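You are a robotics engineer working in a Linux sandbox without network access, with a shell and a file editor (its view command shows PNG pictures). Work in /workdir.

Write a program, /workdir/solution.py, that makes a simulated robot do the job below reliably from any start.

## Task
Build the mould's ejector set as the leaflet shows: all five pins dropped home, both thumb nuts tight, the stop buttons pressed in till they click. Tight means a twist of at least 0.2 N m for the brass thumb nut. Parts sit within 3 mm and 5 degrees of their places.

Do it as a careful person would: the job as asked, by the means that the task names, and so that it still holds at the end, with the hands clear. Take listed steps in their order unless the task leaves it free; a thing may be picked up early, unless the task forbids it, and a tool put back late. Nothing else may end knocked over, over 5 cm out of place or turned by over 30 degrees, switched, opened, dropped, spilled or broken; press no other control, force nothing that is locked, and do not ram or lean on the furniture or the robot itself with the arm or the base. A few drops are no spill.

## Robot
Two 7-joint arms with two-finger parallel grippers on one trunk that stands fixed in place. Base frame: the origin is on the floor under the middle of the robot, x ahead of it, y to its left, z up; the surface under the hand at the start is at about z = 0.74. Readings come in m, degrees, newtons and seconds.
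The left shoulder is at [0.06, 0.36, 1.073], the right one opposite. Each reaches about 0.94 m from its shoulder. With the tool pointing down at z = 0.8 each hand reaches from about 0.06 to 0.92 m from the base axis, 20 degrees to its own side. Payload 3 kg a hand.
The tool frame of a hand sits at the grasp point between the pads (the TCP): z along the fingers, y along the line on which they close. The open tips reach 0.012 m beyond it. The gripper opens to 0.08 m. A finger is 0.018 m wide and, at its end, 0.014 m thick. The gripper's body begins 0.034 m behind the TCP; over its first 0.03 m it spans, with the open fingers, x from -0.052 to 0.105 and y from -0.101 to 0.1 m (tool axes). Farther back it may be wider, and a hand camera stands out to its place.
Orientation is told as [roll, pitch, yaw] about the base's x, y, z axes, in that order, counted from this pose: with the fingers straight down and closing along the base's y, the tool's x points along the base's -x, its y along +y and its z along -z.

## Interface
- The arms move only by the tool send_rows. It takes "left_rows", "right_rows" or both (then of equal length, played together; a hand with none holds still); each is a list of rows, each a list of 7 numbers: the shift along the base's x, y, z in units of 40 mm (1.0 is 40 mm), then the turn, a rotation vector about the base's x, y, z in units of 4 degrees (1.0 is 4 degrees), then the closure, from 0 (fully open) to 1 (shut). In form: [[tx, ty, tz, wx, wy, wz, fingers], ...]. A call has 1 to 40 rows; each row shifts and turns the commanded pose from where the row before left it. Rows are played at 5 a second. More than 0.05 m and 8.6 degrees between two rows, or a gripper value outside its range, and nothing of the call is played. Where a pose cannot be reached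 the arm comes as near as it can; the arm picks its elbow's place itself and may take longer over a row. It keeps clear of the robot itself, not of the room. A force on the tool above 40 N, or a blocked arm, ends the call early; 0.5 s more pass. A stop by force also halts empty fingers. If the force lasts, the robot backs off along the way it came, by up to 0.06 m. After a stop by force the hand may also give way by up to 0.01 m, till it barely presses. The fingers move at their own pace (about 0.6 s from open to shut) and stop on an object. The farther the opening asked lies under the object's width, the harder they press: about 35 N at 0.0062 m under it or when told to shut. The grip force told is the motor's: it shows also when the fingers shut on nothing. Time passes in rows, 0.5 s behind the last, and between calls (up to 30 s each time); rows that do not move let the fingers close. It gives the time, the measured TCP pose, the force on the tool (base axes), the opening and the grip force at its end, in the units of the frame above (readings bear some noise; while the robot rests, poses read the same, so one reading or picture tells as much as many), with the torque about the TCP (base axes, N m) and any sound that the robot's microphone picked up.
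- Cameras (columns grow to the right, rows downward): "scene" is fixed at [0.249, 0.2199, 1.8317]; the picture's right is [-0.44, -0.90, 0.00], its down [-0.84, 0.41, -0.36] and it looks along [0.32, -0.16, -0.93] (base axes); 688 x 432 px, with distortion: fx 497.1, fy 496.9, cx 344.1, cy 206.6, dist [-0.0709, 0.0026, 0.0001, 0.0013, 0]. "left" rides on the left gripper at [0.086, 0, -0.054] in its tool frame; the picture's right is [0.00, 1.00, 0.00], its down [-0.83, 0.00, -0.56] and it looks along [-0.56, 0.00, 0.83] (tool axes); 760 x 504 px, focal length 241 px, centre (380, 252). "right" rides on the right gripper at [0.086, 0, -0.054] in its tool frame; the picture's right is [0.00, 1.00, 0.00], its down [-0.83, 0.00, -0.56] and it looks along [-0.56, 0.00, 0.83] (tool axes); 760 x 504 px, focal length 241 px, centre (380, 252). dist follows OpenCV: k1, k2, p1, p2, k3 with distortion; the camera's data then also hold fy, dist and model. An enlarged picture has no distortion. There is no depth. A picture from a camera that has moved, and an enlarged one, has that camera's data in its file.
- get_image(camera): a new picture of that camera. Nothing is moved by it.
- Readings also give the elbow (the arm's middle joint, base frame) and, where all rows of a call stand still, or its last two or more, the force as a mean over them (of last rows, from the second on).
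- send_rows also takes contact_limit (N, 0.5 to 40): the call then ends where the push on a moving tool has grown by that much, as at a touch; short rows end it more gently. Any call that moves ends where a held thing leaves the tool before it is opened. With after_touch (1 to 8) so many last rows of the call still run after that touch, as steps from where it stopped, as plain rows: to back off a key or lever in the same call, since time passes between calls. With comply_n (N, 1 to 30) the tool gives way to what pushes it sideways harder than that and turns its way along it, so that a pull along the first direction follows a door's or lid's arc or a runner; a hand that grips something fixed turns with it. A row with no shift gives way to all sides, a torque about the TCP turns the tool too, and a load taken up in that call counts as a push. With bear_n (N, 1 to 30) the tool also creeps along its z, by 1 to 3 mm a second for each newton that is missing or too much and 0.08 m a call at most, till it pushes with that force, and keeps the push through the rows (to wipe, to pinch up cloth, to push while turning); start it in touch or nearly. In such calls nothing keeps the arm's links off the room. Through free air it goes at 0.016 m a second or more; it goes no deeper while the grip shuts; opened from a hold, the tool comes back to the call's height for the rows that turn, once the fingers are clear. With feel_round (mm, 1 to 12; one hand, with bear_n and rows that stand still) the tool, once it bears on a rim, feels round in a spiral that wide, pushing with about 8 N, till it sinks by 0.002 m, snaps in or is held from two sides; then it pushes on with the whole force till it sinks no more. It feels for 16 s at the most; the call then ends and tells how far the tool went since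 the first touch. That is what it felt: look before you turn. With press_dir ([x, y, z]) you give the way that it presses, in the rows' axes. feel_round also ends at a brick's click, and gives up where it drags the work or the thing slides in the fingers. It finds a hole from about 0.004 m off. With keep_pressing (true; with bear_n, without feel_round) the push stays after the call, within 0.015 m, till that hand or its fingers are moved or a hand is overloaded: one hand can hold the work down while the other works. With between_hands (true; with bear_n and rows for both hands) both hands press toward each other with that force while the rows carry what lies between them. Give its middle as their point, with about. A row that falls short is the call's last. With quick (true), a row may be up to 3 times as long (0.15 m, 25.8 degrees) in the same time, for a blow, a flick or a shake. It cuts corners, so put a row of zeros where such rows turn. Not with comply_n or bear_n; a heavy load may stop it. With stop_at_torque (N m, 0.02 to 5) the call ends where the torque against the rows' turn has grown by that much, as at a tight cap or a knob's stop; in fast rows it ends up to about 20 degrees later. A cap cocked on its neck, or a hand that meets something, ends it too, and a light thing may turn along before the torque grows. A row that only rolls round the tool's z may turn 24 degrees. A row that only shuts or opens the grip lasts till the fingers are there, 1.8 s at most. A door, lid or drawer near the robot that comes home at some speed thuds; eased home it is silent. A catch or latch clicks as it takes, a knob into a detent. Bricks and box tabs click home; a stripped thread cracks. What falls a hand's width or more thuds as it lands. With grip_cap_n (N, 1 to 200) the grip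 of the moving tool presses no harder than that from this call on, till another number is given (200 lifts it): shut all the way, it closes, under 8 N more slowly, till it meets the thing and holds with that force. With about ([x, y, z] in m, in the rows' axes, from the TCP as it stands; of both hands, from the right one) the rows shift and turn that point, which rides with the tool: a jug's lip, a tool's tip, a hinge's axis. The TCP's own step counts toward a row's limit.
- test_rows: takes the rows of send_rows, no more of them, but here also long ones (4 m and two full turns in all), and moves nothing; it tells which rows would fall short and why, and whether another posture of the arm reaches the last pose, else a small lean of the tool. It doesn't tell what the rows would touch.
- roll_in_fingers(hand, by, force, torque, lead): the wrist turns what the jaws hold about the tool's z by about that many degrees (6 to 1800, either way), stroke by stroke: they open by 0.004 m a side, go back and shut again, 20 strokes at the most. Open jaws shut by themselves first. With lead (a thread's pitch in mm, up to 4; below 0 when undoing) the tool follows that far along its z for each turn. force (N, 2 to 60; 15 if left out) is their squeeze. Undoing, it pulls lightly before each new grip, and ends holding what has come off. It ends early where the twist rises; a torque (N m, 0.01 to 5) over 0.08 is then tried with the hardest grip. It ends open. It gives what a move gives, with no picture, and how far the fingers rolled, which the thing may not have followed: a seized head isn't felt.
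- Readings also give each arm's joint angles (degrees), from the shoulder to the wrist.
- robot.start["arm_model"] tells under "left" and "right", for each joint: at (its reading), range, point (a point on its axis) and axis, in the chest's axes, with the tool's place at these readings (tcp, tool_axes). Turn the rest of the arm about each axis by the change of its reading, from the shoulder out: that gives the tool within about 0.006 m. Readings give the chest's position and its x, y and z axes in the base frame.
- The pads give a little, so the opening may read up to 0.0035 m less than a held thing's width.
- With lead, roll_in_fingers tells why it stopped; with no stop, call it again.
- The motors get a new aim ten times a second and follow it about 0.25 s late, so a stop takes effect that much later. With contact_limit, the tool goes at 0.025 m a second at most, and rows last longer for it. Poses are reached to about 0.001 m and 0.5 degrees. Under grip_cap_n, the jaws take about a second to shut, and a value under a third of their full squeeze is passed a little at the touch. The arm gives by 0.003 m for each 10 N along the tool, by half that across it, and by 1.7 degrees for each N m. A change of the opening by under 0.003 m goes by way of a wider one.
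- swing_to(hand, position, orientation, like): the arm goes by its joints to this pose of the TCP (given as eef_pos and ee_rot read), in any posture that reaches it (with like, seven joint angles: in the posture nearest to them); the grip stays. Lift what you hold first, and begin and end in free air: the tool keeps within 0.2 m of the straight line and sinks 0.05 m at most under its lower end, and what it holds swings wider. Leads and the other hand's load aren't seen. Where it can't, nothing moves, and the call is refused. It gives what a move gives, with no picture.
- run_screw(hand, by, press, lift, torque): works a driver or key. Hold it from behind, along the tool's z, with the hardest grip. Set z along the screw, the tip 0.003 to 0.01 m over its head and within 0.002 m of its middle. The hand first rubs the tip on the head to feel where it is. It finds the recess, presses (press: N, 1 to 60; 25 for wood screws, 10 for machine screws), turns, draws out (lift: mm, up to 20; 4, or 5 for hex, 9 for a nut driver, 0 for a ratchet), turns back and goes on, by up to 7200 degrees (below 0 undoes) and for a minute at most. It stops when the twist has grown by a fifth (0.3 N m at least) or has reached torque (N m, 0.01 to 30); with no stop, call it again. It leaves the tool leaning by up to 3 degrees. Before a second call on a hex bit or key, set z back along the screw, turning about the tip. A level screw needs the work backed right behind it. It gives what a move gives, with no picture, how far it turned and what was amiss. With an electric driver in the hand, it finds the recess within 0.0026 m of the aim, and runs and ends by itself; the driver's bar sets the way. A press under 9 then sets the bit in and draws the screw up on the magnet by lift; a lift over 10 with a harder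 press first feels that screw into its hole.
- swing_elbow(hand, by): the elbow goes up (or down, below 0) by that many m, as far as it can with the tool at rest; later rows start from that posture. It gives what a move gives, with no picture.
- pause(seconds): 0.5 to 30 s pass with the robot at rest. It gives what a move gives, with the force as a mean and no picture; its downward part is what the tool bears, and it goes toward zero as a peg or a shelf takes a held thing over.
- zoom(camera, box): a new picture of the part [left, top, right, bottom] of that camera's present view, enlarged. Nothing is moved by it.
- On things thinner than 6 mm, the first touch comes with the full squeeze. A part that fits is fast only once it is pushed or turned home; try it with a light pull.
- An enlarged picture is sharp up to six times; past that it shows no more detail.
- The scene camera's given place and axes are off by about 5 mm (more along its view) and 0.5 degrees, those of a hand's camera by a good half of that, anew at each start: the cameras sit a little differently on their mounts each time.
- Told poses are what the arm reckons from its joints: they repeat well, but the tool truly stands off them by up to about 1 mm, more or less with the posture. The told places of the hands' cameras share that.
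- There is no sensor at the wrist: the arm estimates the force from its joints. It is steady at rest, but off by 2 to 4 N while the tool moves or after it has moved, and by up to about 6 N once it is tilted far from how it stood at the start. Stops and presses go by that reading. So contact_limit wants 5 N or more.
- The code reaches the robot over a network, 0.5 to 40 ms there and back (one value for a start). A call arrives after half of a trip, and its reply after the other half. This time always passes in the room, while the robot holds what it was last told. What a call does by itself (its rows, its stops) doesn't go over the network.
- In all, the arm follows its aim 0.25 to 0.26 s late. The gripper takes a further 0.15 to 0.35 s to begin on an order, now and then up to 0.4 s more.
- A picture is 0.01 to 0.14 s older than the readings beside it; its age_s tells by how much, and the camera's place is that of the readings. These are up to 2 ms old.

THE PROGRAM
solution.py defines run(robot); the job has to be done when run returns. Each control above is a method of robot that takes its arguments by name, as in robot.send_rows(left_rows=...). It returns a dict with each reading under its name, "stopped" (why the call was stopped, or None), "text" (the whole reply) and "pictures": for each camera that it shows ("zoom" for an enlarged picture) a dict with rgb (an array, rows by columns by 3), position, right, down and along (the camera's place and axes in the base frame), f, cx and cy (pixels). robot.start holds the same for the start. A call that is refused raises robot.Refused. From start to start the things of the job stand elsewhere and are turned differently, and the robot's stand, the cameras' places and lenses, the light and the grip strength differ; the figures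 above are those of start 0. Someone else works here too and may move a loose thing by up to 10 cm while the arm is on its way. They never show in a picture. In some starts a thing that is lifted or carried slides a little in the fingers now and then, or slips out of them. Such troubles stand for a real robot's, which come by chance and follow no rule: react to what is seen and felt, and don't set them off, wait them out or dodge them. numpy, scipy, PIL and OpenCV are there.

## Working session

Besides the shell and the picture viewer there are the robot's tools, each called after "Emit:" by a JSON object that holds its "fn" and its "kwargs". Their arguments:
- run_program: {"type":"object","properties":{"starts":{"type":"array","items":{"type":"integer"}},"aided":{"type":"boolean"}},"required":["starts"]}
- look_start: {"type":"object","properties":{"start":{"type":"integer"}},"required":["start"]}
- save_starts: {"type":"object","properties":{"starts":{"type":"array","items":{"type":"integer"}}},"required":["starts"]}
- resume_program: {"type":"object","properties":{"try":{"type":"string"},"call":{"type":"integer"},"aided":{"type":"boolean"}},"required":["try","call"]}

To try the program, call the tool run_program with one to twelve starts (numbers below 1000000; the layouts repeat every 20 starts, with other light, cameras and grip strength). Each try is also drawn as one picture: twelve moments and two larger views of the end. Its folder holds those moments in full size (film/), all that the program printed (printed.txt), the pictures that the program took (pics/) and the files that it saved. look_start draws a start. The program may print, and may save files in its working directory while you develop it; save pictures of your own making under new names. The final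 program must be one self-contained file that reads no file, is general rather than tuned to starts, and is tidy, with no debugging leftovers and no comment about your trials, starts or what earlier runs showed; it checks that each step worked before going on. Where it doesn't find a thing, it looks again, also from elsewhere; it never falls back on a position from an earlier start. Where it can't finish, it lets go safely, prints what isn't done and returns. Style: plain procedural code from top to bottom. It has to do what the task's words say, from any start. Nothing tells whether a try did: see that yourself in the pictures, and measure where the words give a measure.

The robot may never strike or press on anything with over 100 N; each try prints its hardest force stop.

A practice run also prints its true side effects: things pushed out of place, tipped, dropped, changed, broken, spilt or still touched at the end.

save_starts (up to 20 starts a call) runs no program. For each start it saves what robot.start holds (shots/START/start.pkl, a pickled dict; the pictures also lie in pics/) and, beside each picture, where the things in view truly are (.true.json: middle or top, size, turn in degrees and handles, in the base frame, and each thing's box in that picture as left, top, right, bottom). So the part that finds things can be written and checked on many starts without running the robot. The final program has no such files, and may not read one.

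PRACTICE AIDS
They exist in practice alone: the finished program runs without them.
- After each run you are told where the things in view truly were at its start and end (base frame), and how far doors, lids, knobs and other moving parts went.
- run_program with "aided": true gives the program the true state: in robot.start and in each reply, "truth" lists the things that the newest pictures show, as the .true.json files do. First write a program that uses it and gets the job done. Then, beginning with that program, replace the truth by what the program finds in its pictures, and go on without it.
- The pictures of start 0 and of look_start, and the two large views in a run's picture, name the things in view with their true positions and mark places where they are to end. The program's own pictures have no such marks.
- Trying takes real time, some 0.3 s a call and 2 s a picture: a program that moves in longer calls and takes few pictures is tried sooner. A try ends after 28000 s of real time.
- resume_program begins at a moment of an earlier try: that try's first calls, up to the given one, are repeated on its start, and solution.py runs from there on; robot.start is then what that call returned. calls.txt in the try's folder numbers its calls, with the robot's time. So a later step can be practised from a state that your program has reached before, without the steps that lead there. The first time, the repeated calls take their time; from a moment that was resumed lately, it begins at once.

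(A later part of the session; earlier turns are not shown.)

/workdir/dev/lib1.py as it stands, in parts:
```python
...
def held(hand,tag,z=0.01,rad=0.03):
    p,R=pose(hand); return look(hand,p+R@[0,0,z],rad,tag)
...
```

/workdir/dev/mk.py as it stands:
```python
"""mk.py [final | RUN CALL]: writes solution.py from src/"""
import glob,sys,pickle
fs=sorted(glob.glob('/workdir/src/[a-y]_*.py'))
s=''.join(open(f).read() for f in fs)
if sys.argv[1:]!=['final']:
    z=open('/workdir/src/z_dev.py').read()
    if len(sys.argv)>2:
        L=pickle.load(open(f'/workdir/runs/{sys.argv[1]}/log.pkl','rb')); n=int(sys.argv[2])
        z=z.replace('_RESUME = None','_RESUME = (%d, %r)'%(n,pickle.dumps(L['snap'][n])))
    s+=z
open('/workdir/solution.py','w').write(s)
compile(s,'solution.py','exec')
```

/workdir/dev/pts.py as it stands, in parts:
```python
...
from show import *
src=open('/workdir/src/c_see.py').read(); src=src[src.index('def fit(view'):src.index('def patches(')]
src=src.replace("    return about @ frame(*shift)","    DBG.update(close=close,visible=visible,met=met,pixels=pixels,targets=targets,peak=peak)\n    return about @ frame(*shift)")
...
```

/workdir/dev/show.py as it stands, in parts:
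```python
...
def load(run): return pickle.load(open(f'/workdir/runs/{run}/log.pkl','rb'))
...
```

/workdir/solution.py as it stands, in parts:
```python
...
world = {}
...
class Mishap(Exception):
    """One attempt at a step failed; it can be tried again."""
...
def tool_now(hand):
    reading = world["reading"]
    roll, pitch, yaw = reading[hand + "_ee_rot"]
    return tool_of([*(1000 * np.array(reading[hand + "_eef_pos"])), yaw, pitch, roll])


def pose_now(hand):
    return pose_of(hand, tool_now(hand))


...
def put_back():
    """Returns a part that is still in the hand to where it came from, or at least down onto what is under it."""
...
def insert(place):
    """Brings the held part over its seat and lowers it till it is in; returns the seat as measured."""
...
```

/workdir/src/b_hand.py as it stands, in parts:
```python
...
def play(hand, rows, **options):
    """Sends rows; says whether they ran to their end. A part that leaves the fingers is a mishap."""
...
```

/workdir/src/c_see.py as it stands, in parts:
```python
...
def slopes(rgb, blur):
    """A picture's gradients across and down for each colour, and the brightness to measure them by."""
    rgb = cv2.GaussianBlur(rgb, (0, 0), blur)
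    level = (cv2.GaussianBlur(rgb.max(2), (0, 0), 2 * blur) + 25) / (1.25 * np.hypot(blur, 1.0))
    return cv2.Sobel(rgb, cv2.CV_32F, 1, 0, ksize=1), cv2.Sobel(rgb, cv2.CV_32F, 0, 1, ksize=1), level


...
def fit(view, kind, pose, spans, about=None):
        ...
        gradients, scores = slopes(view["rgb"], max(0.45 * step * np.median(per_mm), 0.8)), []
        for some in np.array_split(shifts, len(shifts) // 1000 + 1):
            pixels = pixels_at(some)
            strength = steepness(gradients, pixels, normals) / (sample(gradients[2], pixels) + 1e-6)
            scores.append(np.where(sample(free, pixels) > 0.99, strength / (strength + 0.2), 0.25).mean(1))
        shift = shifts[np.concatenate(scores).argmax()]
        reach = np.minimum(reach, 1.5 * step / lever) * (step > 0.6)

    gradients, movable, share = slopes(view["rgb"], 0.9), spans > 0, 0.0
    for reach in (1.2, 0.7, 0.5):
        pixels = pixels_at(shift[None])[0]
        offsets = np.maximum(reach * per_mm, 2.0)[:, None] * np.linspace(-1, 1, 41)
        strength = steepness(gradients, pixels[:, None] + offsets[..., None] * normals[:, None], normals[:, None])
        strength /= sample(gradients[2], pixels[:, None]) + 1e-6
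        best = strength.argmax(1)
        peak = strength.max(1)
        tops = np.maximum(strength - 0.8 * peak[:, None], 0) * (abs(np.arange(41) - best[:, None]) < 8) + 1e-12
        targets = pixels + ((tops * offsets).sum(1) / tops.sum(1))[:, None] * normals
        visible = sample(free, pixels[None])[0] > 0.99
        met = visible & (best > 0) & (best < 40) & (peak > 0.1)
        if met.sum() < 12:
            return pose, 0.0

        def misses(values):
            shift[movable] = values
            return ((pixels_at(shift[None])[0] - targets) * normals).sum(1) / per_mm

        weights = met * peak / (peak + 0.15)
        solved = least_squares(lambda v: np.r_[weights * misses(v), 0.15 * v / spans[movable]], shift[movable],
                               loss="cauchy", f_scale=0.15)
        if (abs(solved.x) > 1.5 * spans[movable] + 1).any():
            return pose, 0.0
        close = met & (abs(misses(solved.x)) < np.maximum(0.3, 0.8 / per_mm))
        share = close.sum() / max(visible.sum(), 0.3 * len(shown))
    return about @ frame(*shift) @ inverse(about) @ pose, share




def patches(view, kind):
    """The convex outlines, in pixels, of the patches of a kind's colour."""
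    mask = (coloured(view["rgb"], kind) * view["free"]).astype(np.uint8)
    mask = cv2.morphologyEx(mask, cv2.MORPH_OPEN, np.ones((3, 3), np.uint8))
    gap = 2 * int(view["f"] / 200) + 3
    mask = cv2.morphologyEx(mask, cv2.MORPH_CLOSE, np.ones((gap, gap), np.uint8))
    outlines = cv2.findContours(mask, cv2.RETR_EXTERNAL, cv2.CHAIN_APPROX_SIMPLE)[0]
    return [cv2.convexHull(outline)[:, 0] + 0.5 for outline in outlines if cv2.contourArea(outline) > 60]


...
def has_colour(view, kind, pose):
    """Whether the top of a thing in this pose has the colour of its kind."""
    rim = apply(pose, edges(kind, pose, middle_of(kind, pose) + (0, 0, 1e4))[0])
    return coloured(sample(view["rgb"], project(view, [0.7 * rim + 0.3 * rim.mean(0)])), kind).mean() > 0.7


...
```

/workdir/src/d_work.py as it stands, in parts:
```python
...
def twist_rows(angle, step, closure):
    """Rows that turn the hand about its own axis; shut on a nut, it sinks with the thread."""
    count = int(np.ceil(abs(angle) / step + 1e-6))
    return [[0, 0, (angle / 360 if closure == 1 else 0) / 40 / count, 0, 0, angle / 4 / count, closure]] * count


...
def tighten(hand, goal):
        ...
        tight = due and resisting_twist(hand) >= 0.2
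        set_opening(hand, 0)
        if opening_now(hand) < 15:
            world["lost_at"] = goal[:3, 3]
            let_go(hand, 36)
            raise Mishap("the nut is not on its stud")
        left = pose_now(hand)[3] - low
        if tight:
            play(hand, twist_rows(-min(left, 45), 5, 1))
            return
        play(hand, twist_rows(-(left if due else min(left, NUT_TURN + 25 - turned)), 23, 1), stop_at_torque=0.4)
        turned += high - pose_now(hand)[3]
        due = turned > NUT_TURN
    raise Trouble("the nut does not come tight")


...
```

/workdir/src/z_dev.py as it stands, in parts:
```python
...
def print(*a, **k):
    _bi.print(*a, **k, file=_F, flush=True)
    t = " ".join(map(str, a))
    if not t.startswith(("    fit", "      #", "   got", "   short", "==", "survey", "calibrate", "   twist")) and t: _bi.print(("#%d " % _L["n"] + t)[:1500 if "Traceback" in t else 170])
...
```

View /workdir/pics/m.png

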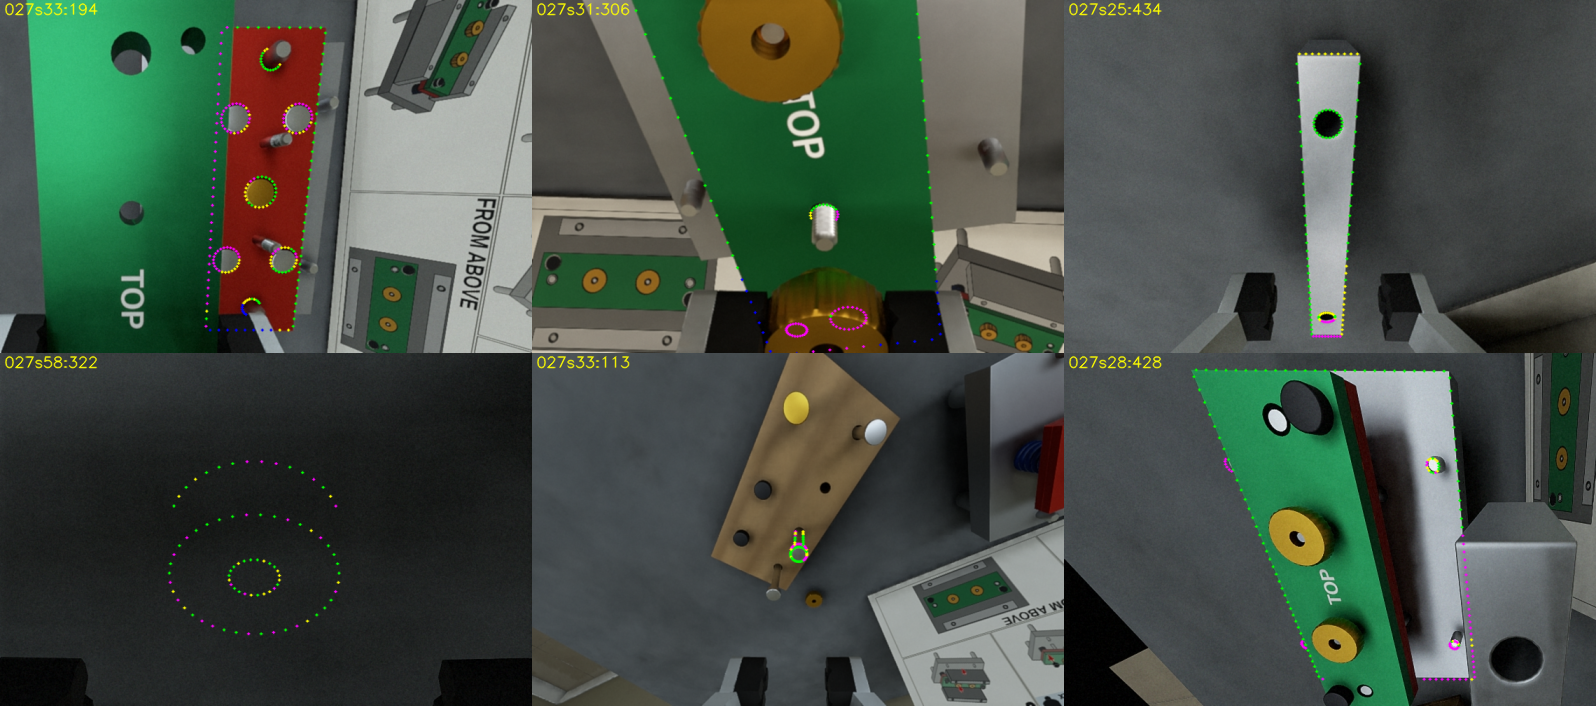

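```bash
cd /workdir; python3 - <<'E'
p='src/c_see.py'; s=open(p).read()
s=s.replace('''    gradients, movable, share = slopes(view["rgb"], 0.9), spans > 0, 0.0
''','''    gradients, movable, share = slopes(view["rgb"], 0.9), spans > 0, 0.0
    grain = np.median(np.linalg.norm(gradients[0], axis=2) / gradients[2])
''')
s=s.replace("(best < 40) & (peak > 0.1)","(best < 40) & (peak > max(0.1, 3.5 * grain))")
s=s.replace("np.maximum(0.3, 0.8 / per_mm))","np.maximum(0.45, 0.8 / per_mm))")
s=s.replace("kind).mean() > 0.7\n","kind).mean() > 0.55\n")
s=s.replace("share\n\n\n\n\ndef patches","share\n\n\ndef patches")
open(p,'w').write(s)
p='src/d_work.py'; s=open(p).read()
s=s.replace("play(hand, twist_rows(-min(left, 45), 5, 1))","play(hand, twist_rows(-left, 8, 1))")
open(p,'w').write(s)
E
time python3 dev/t8.py $(ls runs | grep ^027)
```

```text
button       n= 48 true [0.62 0.62 0.65 0.72]  false [0.   0.16 0.23 0.36] ('027_start20', 407) ('027_start58', 406)
button seat  n= 24 true [0.78 0.8  0.89 0.94]  false [nan nan nan nan] ('027_start32', 410) ('027_start19', 401)
core aim     n= 51 true [0.54 0.66 0.74 0.81]  false [nan nan nan nan] ('027_start28', 428) ('027_start19', 40)
green        n= 29 true [0.66 0.68 0.81 0.91]  false [0.1  0.14 0.29 0.46] ('027_start29', 190) ('027_start58', 229)
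green aim    n= 48 true [0.47 0.65 0.79 0.86]  false [nan nan nan nan] ('027_start31', 306) ('027_start19', 233)
green held   n= 12 true [0.9  0.92 0.97 0.99]  false [nan nan nan nan] ('027_start19', 208) ('027_start19', 208)
green seat   n= 12 true [0.63 0.66 0.78 0.8 ]  false [nan nan nan nan] ('027_start21', 252) ('027_start19', 218)
nut          n= 52 true [0.   0.55 0.75 0.89]  false [0.22 0.27 0.35 0.38] ('027_start58', 322) ('027_start28', 296)
nut seat     n= 24 true [0.8  0.84 0.88 0.89]  false [nan nan nan nan] ('027_start58', 400) ('027_start19', 296)
pin          n= 96 true [0.54 0.58 0.64 0.76]  false [0.15 0.21 0.29 0.47] ('027_start33', 113) ('027_start33', 113)
pin seat     n= 48 true [0.78 0.82 0.97 1.  ]  false [nan nan nan nan] ('027_start58', 180) ('027_start19', 111)
rail         n= 57 true [0.77 0.8  0.9  0.95]  false [0.25 0.31 0.47 0.52] ('027_start21', 462) ('027_start32', 440)
rail held    n= 26 true [0.86 0.89 0.94 0.98]  false [nan nan nan nan] ('027_start31', 456) ('027_start19', 438)
rail seat    n= 24 true [0.79 0.84 0.87 0.95]  false [nan nan nan nan] ('027_start25', 464) ('027_start19', 448)
red          n= 24 true [0.77 0.78 0.83 0.91]  false [0.12 0.16 0.24 0.26] ('027_start20', 72) ('027_start20', 72)
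red aim      n= 72 true [0.39 0.45 0.76 0.88]  false [nan nan nan nan] ('027_start25', 217) ('027_start19', 101)
red held     n= 12 true [0.91 0.93 0.96 0.97]  false [nan nan nan nan] ('027_start58', 112) ('027_start19', 78)
red seat     n= 12 true [0.87 0.89 0.91 0.92]  false [nan nan nan nan] ('027_start25', 98) ('027_start19', 88)
sprue        n= 24 true [0.54 0.6  0.73 0.74]  false [0.17 0.24 0.32 0.35] ('027_start28', 180) ('027_start24', 184)
sprue seat   n= 12 true [0.7  0.71 0.77 0.85]  false [nan nan nan nan] ('027_start24', 204) ('027_start19', 193)
real	1m25.212s
user	1m21.659s
sys	0m4.230s
```

```bash
cd /workdir; cat > dev/slips.py <<'E'
import pickle,glob,numpy as np,re
np.set_printoptions(precision=0,suppress=True,linewidth=200)
for f in sorted(glob.glob('/workdir/runs/0[2-9]*/log.pkl')):
    run=f.split('/')[-2]; L=pickle.load(open(f,'rb')); calls=[e for e in L['log'] if e[0]=='call' and 'left_eef_pos' in e[4]]
    try: det=open(f.replace('log.pkl','detail.txt')).read()
    except: det=open(f.replace('log.pkl','printed.txt')).read()
    for i,e in enumerate(calls):
        t=e[4]['text']
        if 'left the tool' in t:
            r=e[4]; p=calls[i-1][4]
            h='left' if abs(r['left_width']-p['left_width'])>abs(r['right_width']-p['right_width']) else 'right'
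            j=i-1
            while j>0 and abs(calls[j-1][4][h+'_width']-p[h+'_width'])<0.003: j-=1
            g=calls[j][4]
            kinds=[(int(m.group(2)),m.group(1)) for m in re.finditer(r'== (\w+) .*?#(\d+)',det) if int(m.group(2))<=e[1]]
            print(run,e[1],kinds[-1][1] if kinds else '',h,'w %.0f'%(1000*p[h+'_width']),'moved',1000*(np.array(r[h+'_eef_pos'])-g[h+'_eef_pos']),'calls',i-j,'dt %.1f'%(r['clock']-g['clock']),'thud' in t)
E
python3 dev/slips.py; cat dev/x_drop.py; cat dev/t6.py
```

```text
021_start12 380 nut right w 24 moved [-0. -0. 62.] calls 3 dt 5.0 False
024_start26 75 red left w 60 moved [ -51. -191.  173.] calls 2 dt 4.5 True
024_start32 78 red left w 60 moved [  0.  -1. 173.] calls 2 dt 3.2 False
024_start36 37 spring right w 18 moved [-58. 200. 139.] calls 2 dt 4.5 False
025_start22 201 spring right w 18 moved [ 79. 233. 137.] calls 2 dt 4.7 True
025_start39 615 rail left w 18 moved [ -74. -384.   99.] calls 2 dt 5.1 True
026_start33 84 red left w 60 moved [ 20. -23. 136.] calls 2 dt 3.2 False

# ---- drop experiment
def _exp():
    rng = np.random.default_rng(int(abs(world["things"]["core"][0][0, 3]) * 100))
    for kind in ("rail", "spring", "nut", "button", "pin", "button", "sprue", "pin", "spring", "nut", "rail"):
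        place = [p for k, p in STEPS if k == kind][0]
        try:
            hand = fetch(kind, seat(place))
        except (Mishap, Trouble) as m:
            print("no", kind, m); world["held"] = None; continue
        a = pose_now(hand); world["held"] = None
        up = rng.uniform(15, 110); side = rng.random() < 0.5
        b = raised(a, a[2] + up)
        glide(hand, b, step=20)
        if side:
            ang = rng.uniform(0, 2 * np.pi); d = 10 * np.array([np.cos(ang), np.sin(ang), 0])
            play(hand, [[*(d / 40), 0, 0, 0, 1.0]] * 1 + [[*(d / 40), 0, 0, 0, 0.5]] * 5)
        world["closure"][hand] = 0.5; stay(hand, 5)
        heard = world["reading"]["text"].count("thud")
        c = pose_now(hand)
        try:
            travel(hand, over(hand, c[:3], TABLE + 260))
            v = look(hand, apply(frame(*c[:2], TABLE, pose_now(hand)[3]), corners((-170, -220, 0), (140, 220, 0))))
        except Exception as m:
            print("no look", m); continue
        name = {"sprue": "sprue", "pin": "ejector"}.get(kind, kind)
        T = [t for t in _L["log"][-2][4].get("truth", []) if name in t["name"]]
        T.sort(key=lambda t: (t["tilt"] < 5, np.hypot(1000 * t["centre"][0] - c[0], 1000 * t["centre"][1] - c[1])))
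        seen = world.setdefault("seen", [])
        T = [t for t in T if not any(np.allclose(t["centre"], q, atol=0.002) for q in seen)]
        if not T: print("   twist drop", kind, "gone"); continue
        t = T[0]; seen.append(t["centre"]); p = 1000 * np.array(t["centre"])
        n0 = _L["n"]
        try:
            travel(hand, over(hand, p, max(p[2] + 120, 880)))
            look(hand, corners(p - (60, 60, 10), p + (60, 60, 10)) if kind != "rail" else corners(p - (110, 110, 10), p + (110, 110, 10)))
        except Exception as m:
            print("no close look", m)
        print("   twist drop", kind, "up %.0f" % up, "side" if side else "", "moved %.0f" % distance(p, a), t["centre"], t["yaw"], t["tilt"], t["foot_top_z"], "pics", n0, _L["n"])
        _L["snap"][_L["n"]] = _copy.deepcopy({k: v for k, v in world.items() if k not in ("robot", "reading")})
STEPS0 = STEPS
def build(kind, place):
    if not world.get("did"):
        world["did"] = True; _exp()
"""fallen grasps: self clearance, and feasibility at random places"""
import sys; sys.path.insert(0,'/workdir/dev')
from t5 import *
import copy,collections
snaps=pickle.load(open('/workdir/dev/layouts.pkl','rb'))
for kind in FALLEN:
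    for rest in range(1,len(RESTS[kind])):
        for g in grasps(kind,rest):
            P=apply(g['tool'],hand_points(g['width']+3)); lo,hi=map(np.array,bounds(kind))
            d=np.linalg.norm(np.maximum(np.maximum(lo-P,P-hi),0),axis=1); n=len(np.concatenate([box_points(*b,s) for b,s in zip(hand_boxes(g['width']+3)[:6],[5]*2+[7]*4)]))
            t=resting(kind,rest,0,0,0,0)@g['tool']
            print(kind,rest,round(lean(t)),g['width'],'body clearance %.1f'%d[n:].min(),'lowest %.1f'%apply(t,hand_points(g['wide']))[:,2].min())
rng=np.random.default_rng(0)
for s in sorted(snaps):
    layout(s); world['things']=copy.deepcopy(snaps[s]['things'])
    a=[(shut_in(r,STEPS[:-2]),shut_in(r,STEPS)) for r in loose('rail')]
    if any(x or y for x,y in a): print('shut in',s,a)
for kind,n in (('spring',0),('rail',13)):
  C=collections.Counter(); t0=time.time()
  for s in sorted(snaps):
    if s==1: continue
    for k in range(int(sys.argv[1])):
        layout(s); world['things']=copy.deepcopy(snaps[s]['things']); world['built']=STEPS[:n]
        for kk,_ in STEPS[:n]: world['things'][kk]=[]; world['racked'][kk]=[]
        p0=world['things'][kind].pop(k%2); core=world['things']['core'][0]
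        for _ in range(50):
            c=p0[:2,3]+(core[:2,3]-p0[:2,3])*rng.uniform(0,.5)+rng.normal(0,30,2)
            p=resting(kind,1,*c,TABLE,rng.uniform(0,360))
            if gaps(apply(p,box_points(*bounds(kind),8)),obstacles()[1:]).min()>1: break
        seq=[]; remember(kind,p)
        for it in range(5):
            try: w=way_for(kind,p,seat(STEPS[n][1])) or way_to_make_room(kind,p,seat(STEPS[n][1]))
            except Trouble: seq.append('X'); break
            if not w['goals']: seq.append('in'); break
            goal=ranked(w['hand'],w['goals'],w['tool'],w['loose'],obstacles([(w['kind'],w['pose'])]))[0][1]
            mine=w['kind']==kind and same_place(kind,w['pose'],p)
            forget(w['kind'],w['pose']); remember(w['kind'],goal)
            if mine: p=goal
            seq.append('r%d'%rest_of(kind,goal) if mine else 'other')
        C[' '.join(seq)]+=1
  print(kind,C.most_common(),'%.0fs'%(time.time()-t0))
```

```bash
cd /workdir; cat > dev/x_slip.py <<'E'

# ---- experiment: each part is let fall once on its way
_KINDS = __KINDS__
STEPS = [s for s in STEPS if s[0] in _KINDS]
_X = {"armed": None, "done": set(), "step": None}
_take2, _play, _build2, _check = take, play, build, check
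def take(way):
    _take2(way)
    if _X["step"] not in _X["done"] and way["kind"] == _X["step"][0] and not way["goals"]:
        rng = _X.setdefault("rng", np.random.default_rng(int(abs(world["things"]["core"][0][0, 3]) * 100) + __SEED__))
        _X["done"].add(_X["step"]); _X["armed"] = int(rng.integers(1, 10))
def play(hand, rows, **options):
    if _X["armed"] is not None and world["held"]:
        if _X["armed"] >= len(rows) - 1 and pose_now(hand)[2] < 860:
            _X["armed"] = 0
        k = min(_X["armed"], len(rows) - 1); _X["armed"] = None
        held, world["held"] = world["held"], None; before = tool_now(hand)[:3, 3]
        c = max(1 - (held["width"] + 16) / 80, 0)
        _play(hand, rows[:k] + [r[:6] + [c] for r in rows[k:k + 4]], **options); world["closure"][hand] = c
        world["lost_at"] = (tool_now(hand)[:3, 3] + before) / 2
        print("DROP", held["kind"], before.round(), tool_now(hand)[:3, 3].round())
        raise Mishap("dropped")
    return _play(hand, rows, **options)
def tighten(hand, goal): pass
def check(hand, kind, place):
    if kind != "nut": _check(hand, kind, place)
def build(kind, place):
    _X["step"] = (kind, place)
    if _X.get("skip") and kind != "rail": return
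    try:
        _build2(kind, place)
    except Trouble as t:
        print("TROUBLE", t)
        if world["held"]: put_back()
        _X["skip"] = _X.get("skip") or kind in ("spring", "red", "green")
        STEPS.remove((kind, place)); STEPS.insert(0, None and 0 or ("leaflet", (0, 0, 0)))
E
cat > dev/xs.py <<'E'
"""xs.py SEED kinds...: appends the slip experiment to solution.py"""
import sys
s=open('/workdir/dev/x_slip.py').read().replace('__SEED__',sys.argv[1]).replace('__KINDS__',repr(tuple(sys.argv[2:])))
open('/workdir/solution.py','a').write(s)
E
python3 dev/mk.py; python3 dev/xs.py 0 spring red green nut rail; python3 -c "compile(open('/workdir/solution.py').read(),'s','exec')"
```

```text
(no output)
```

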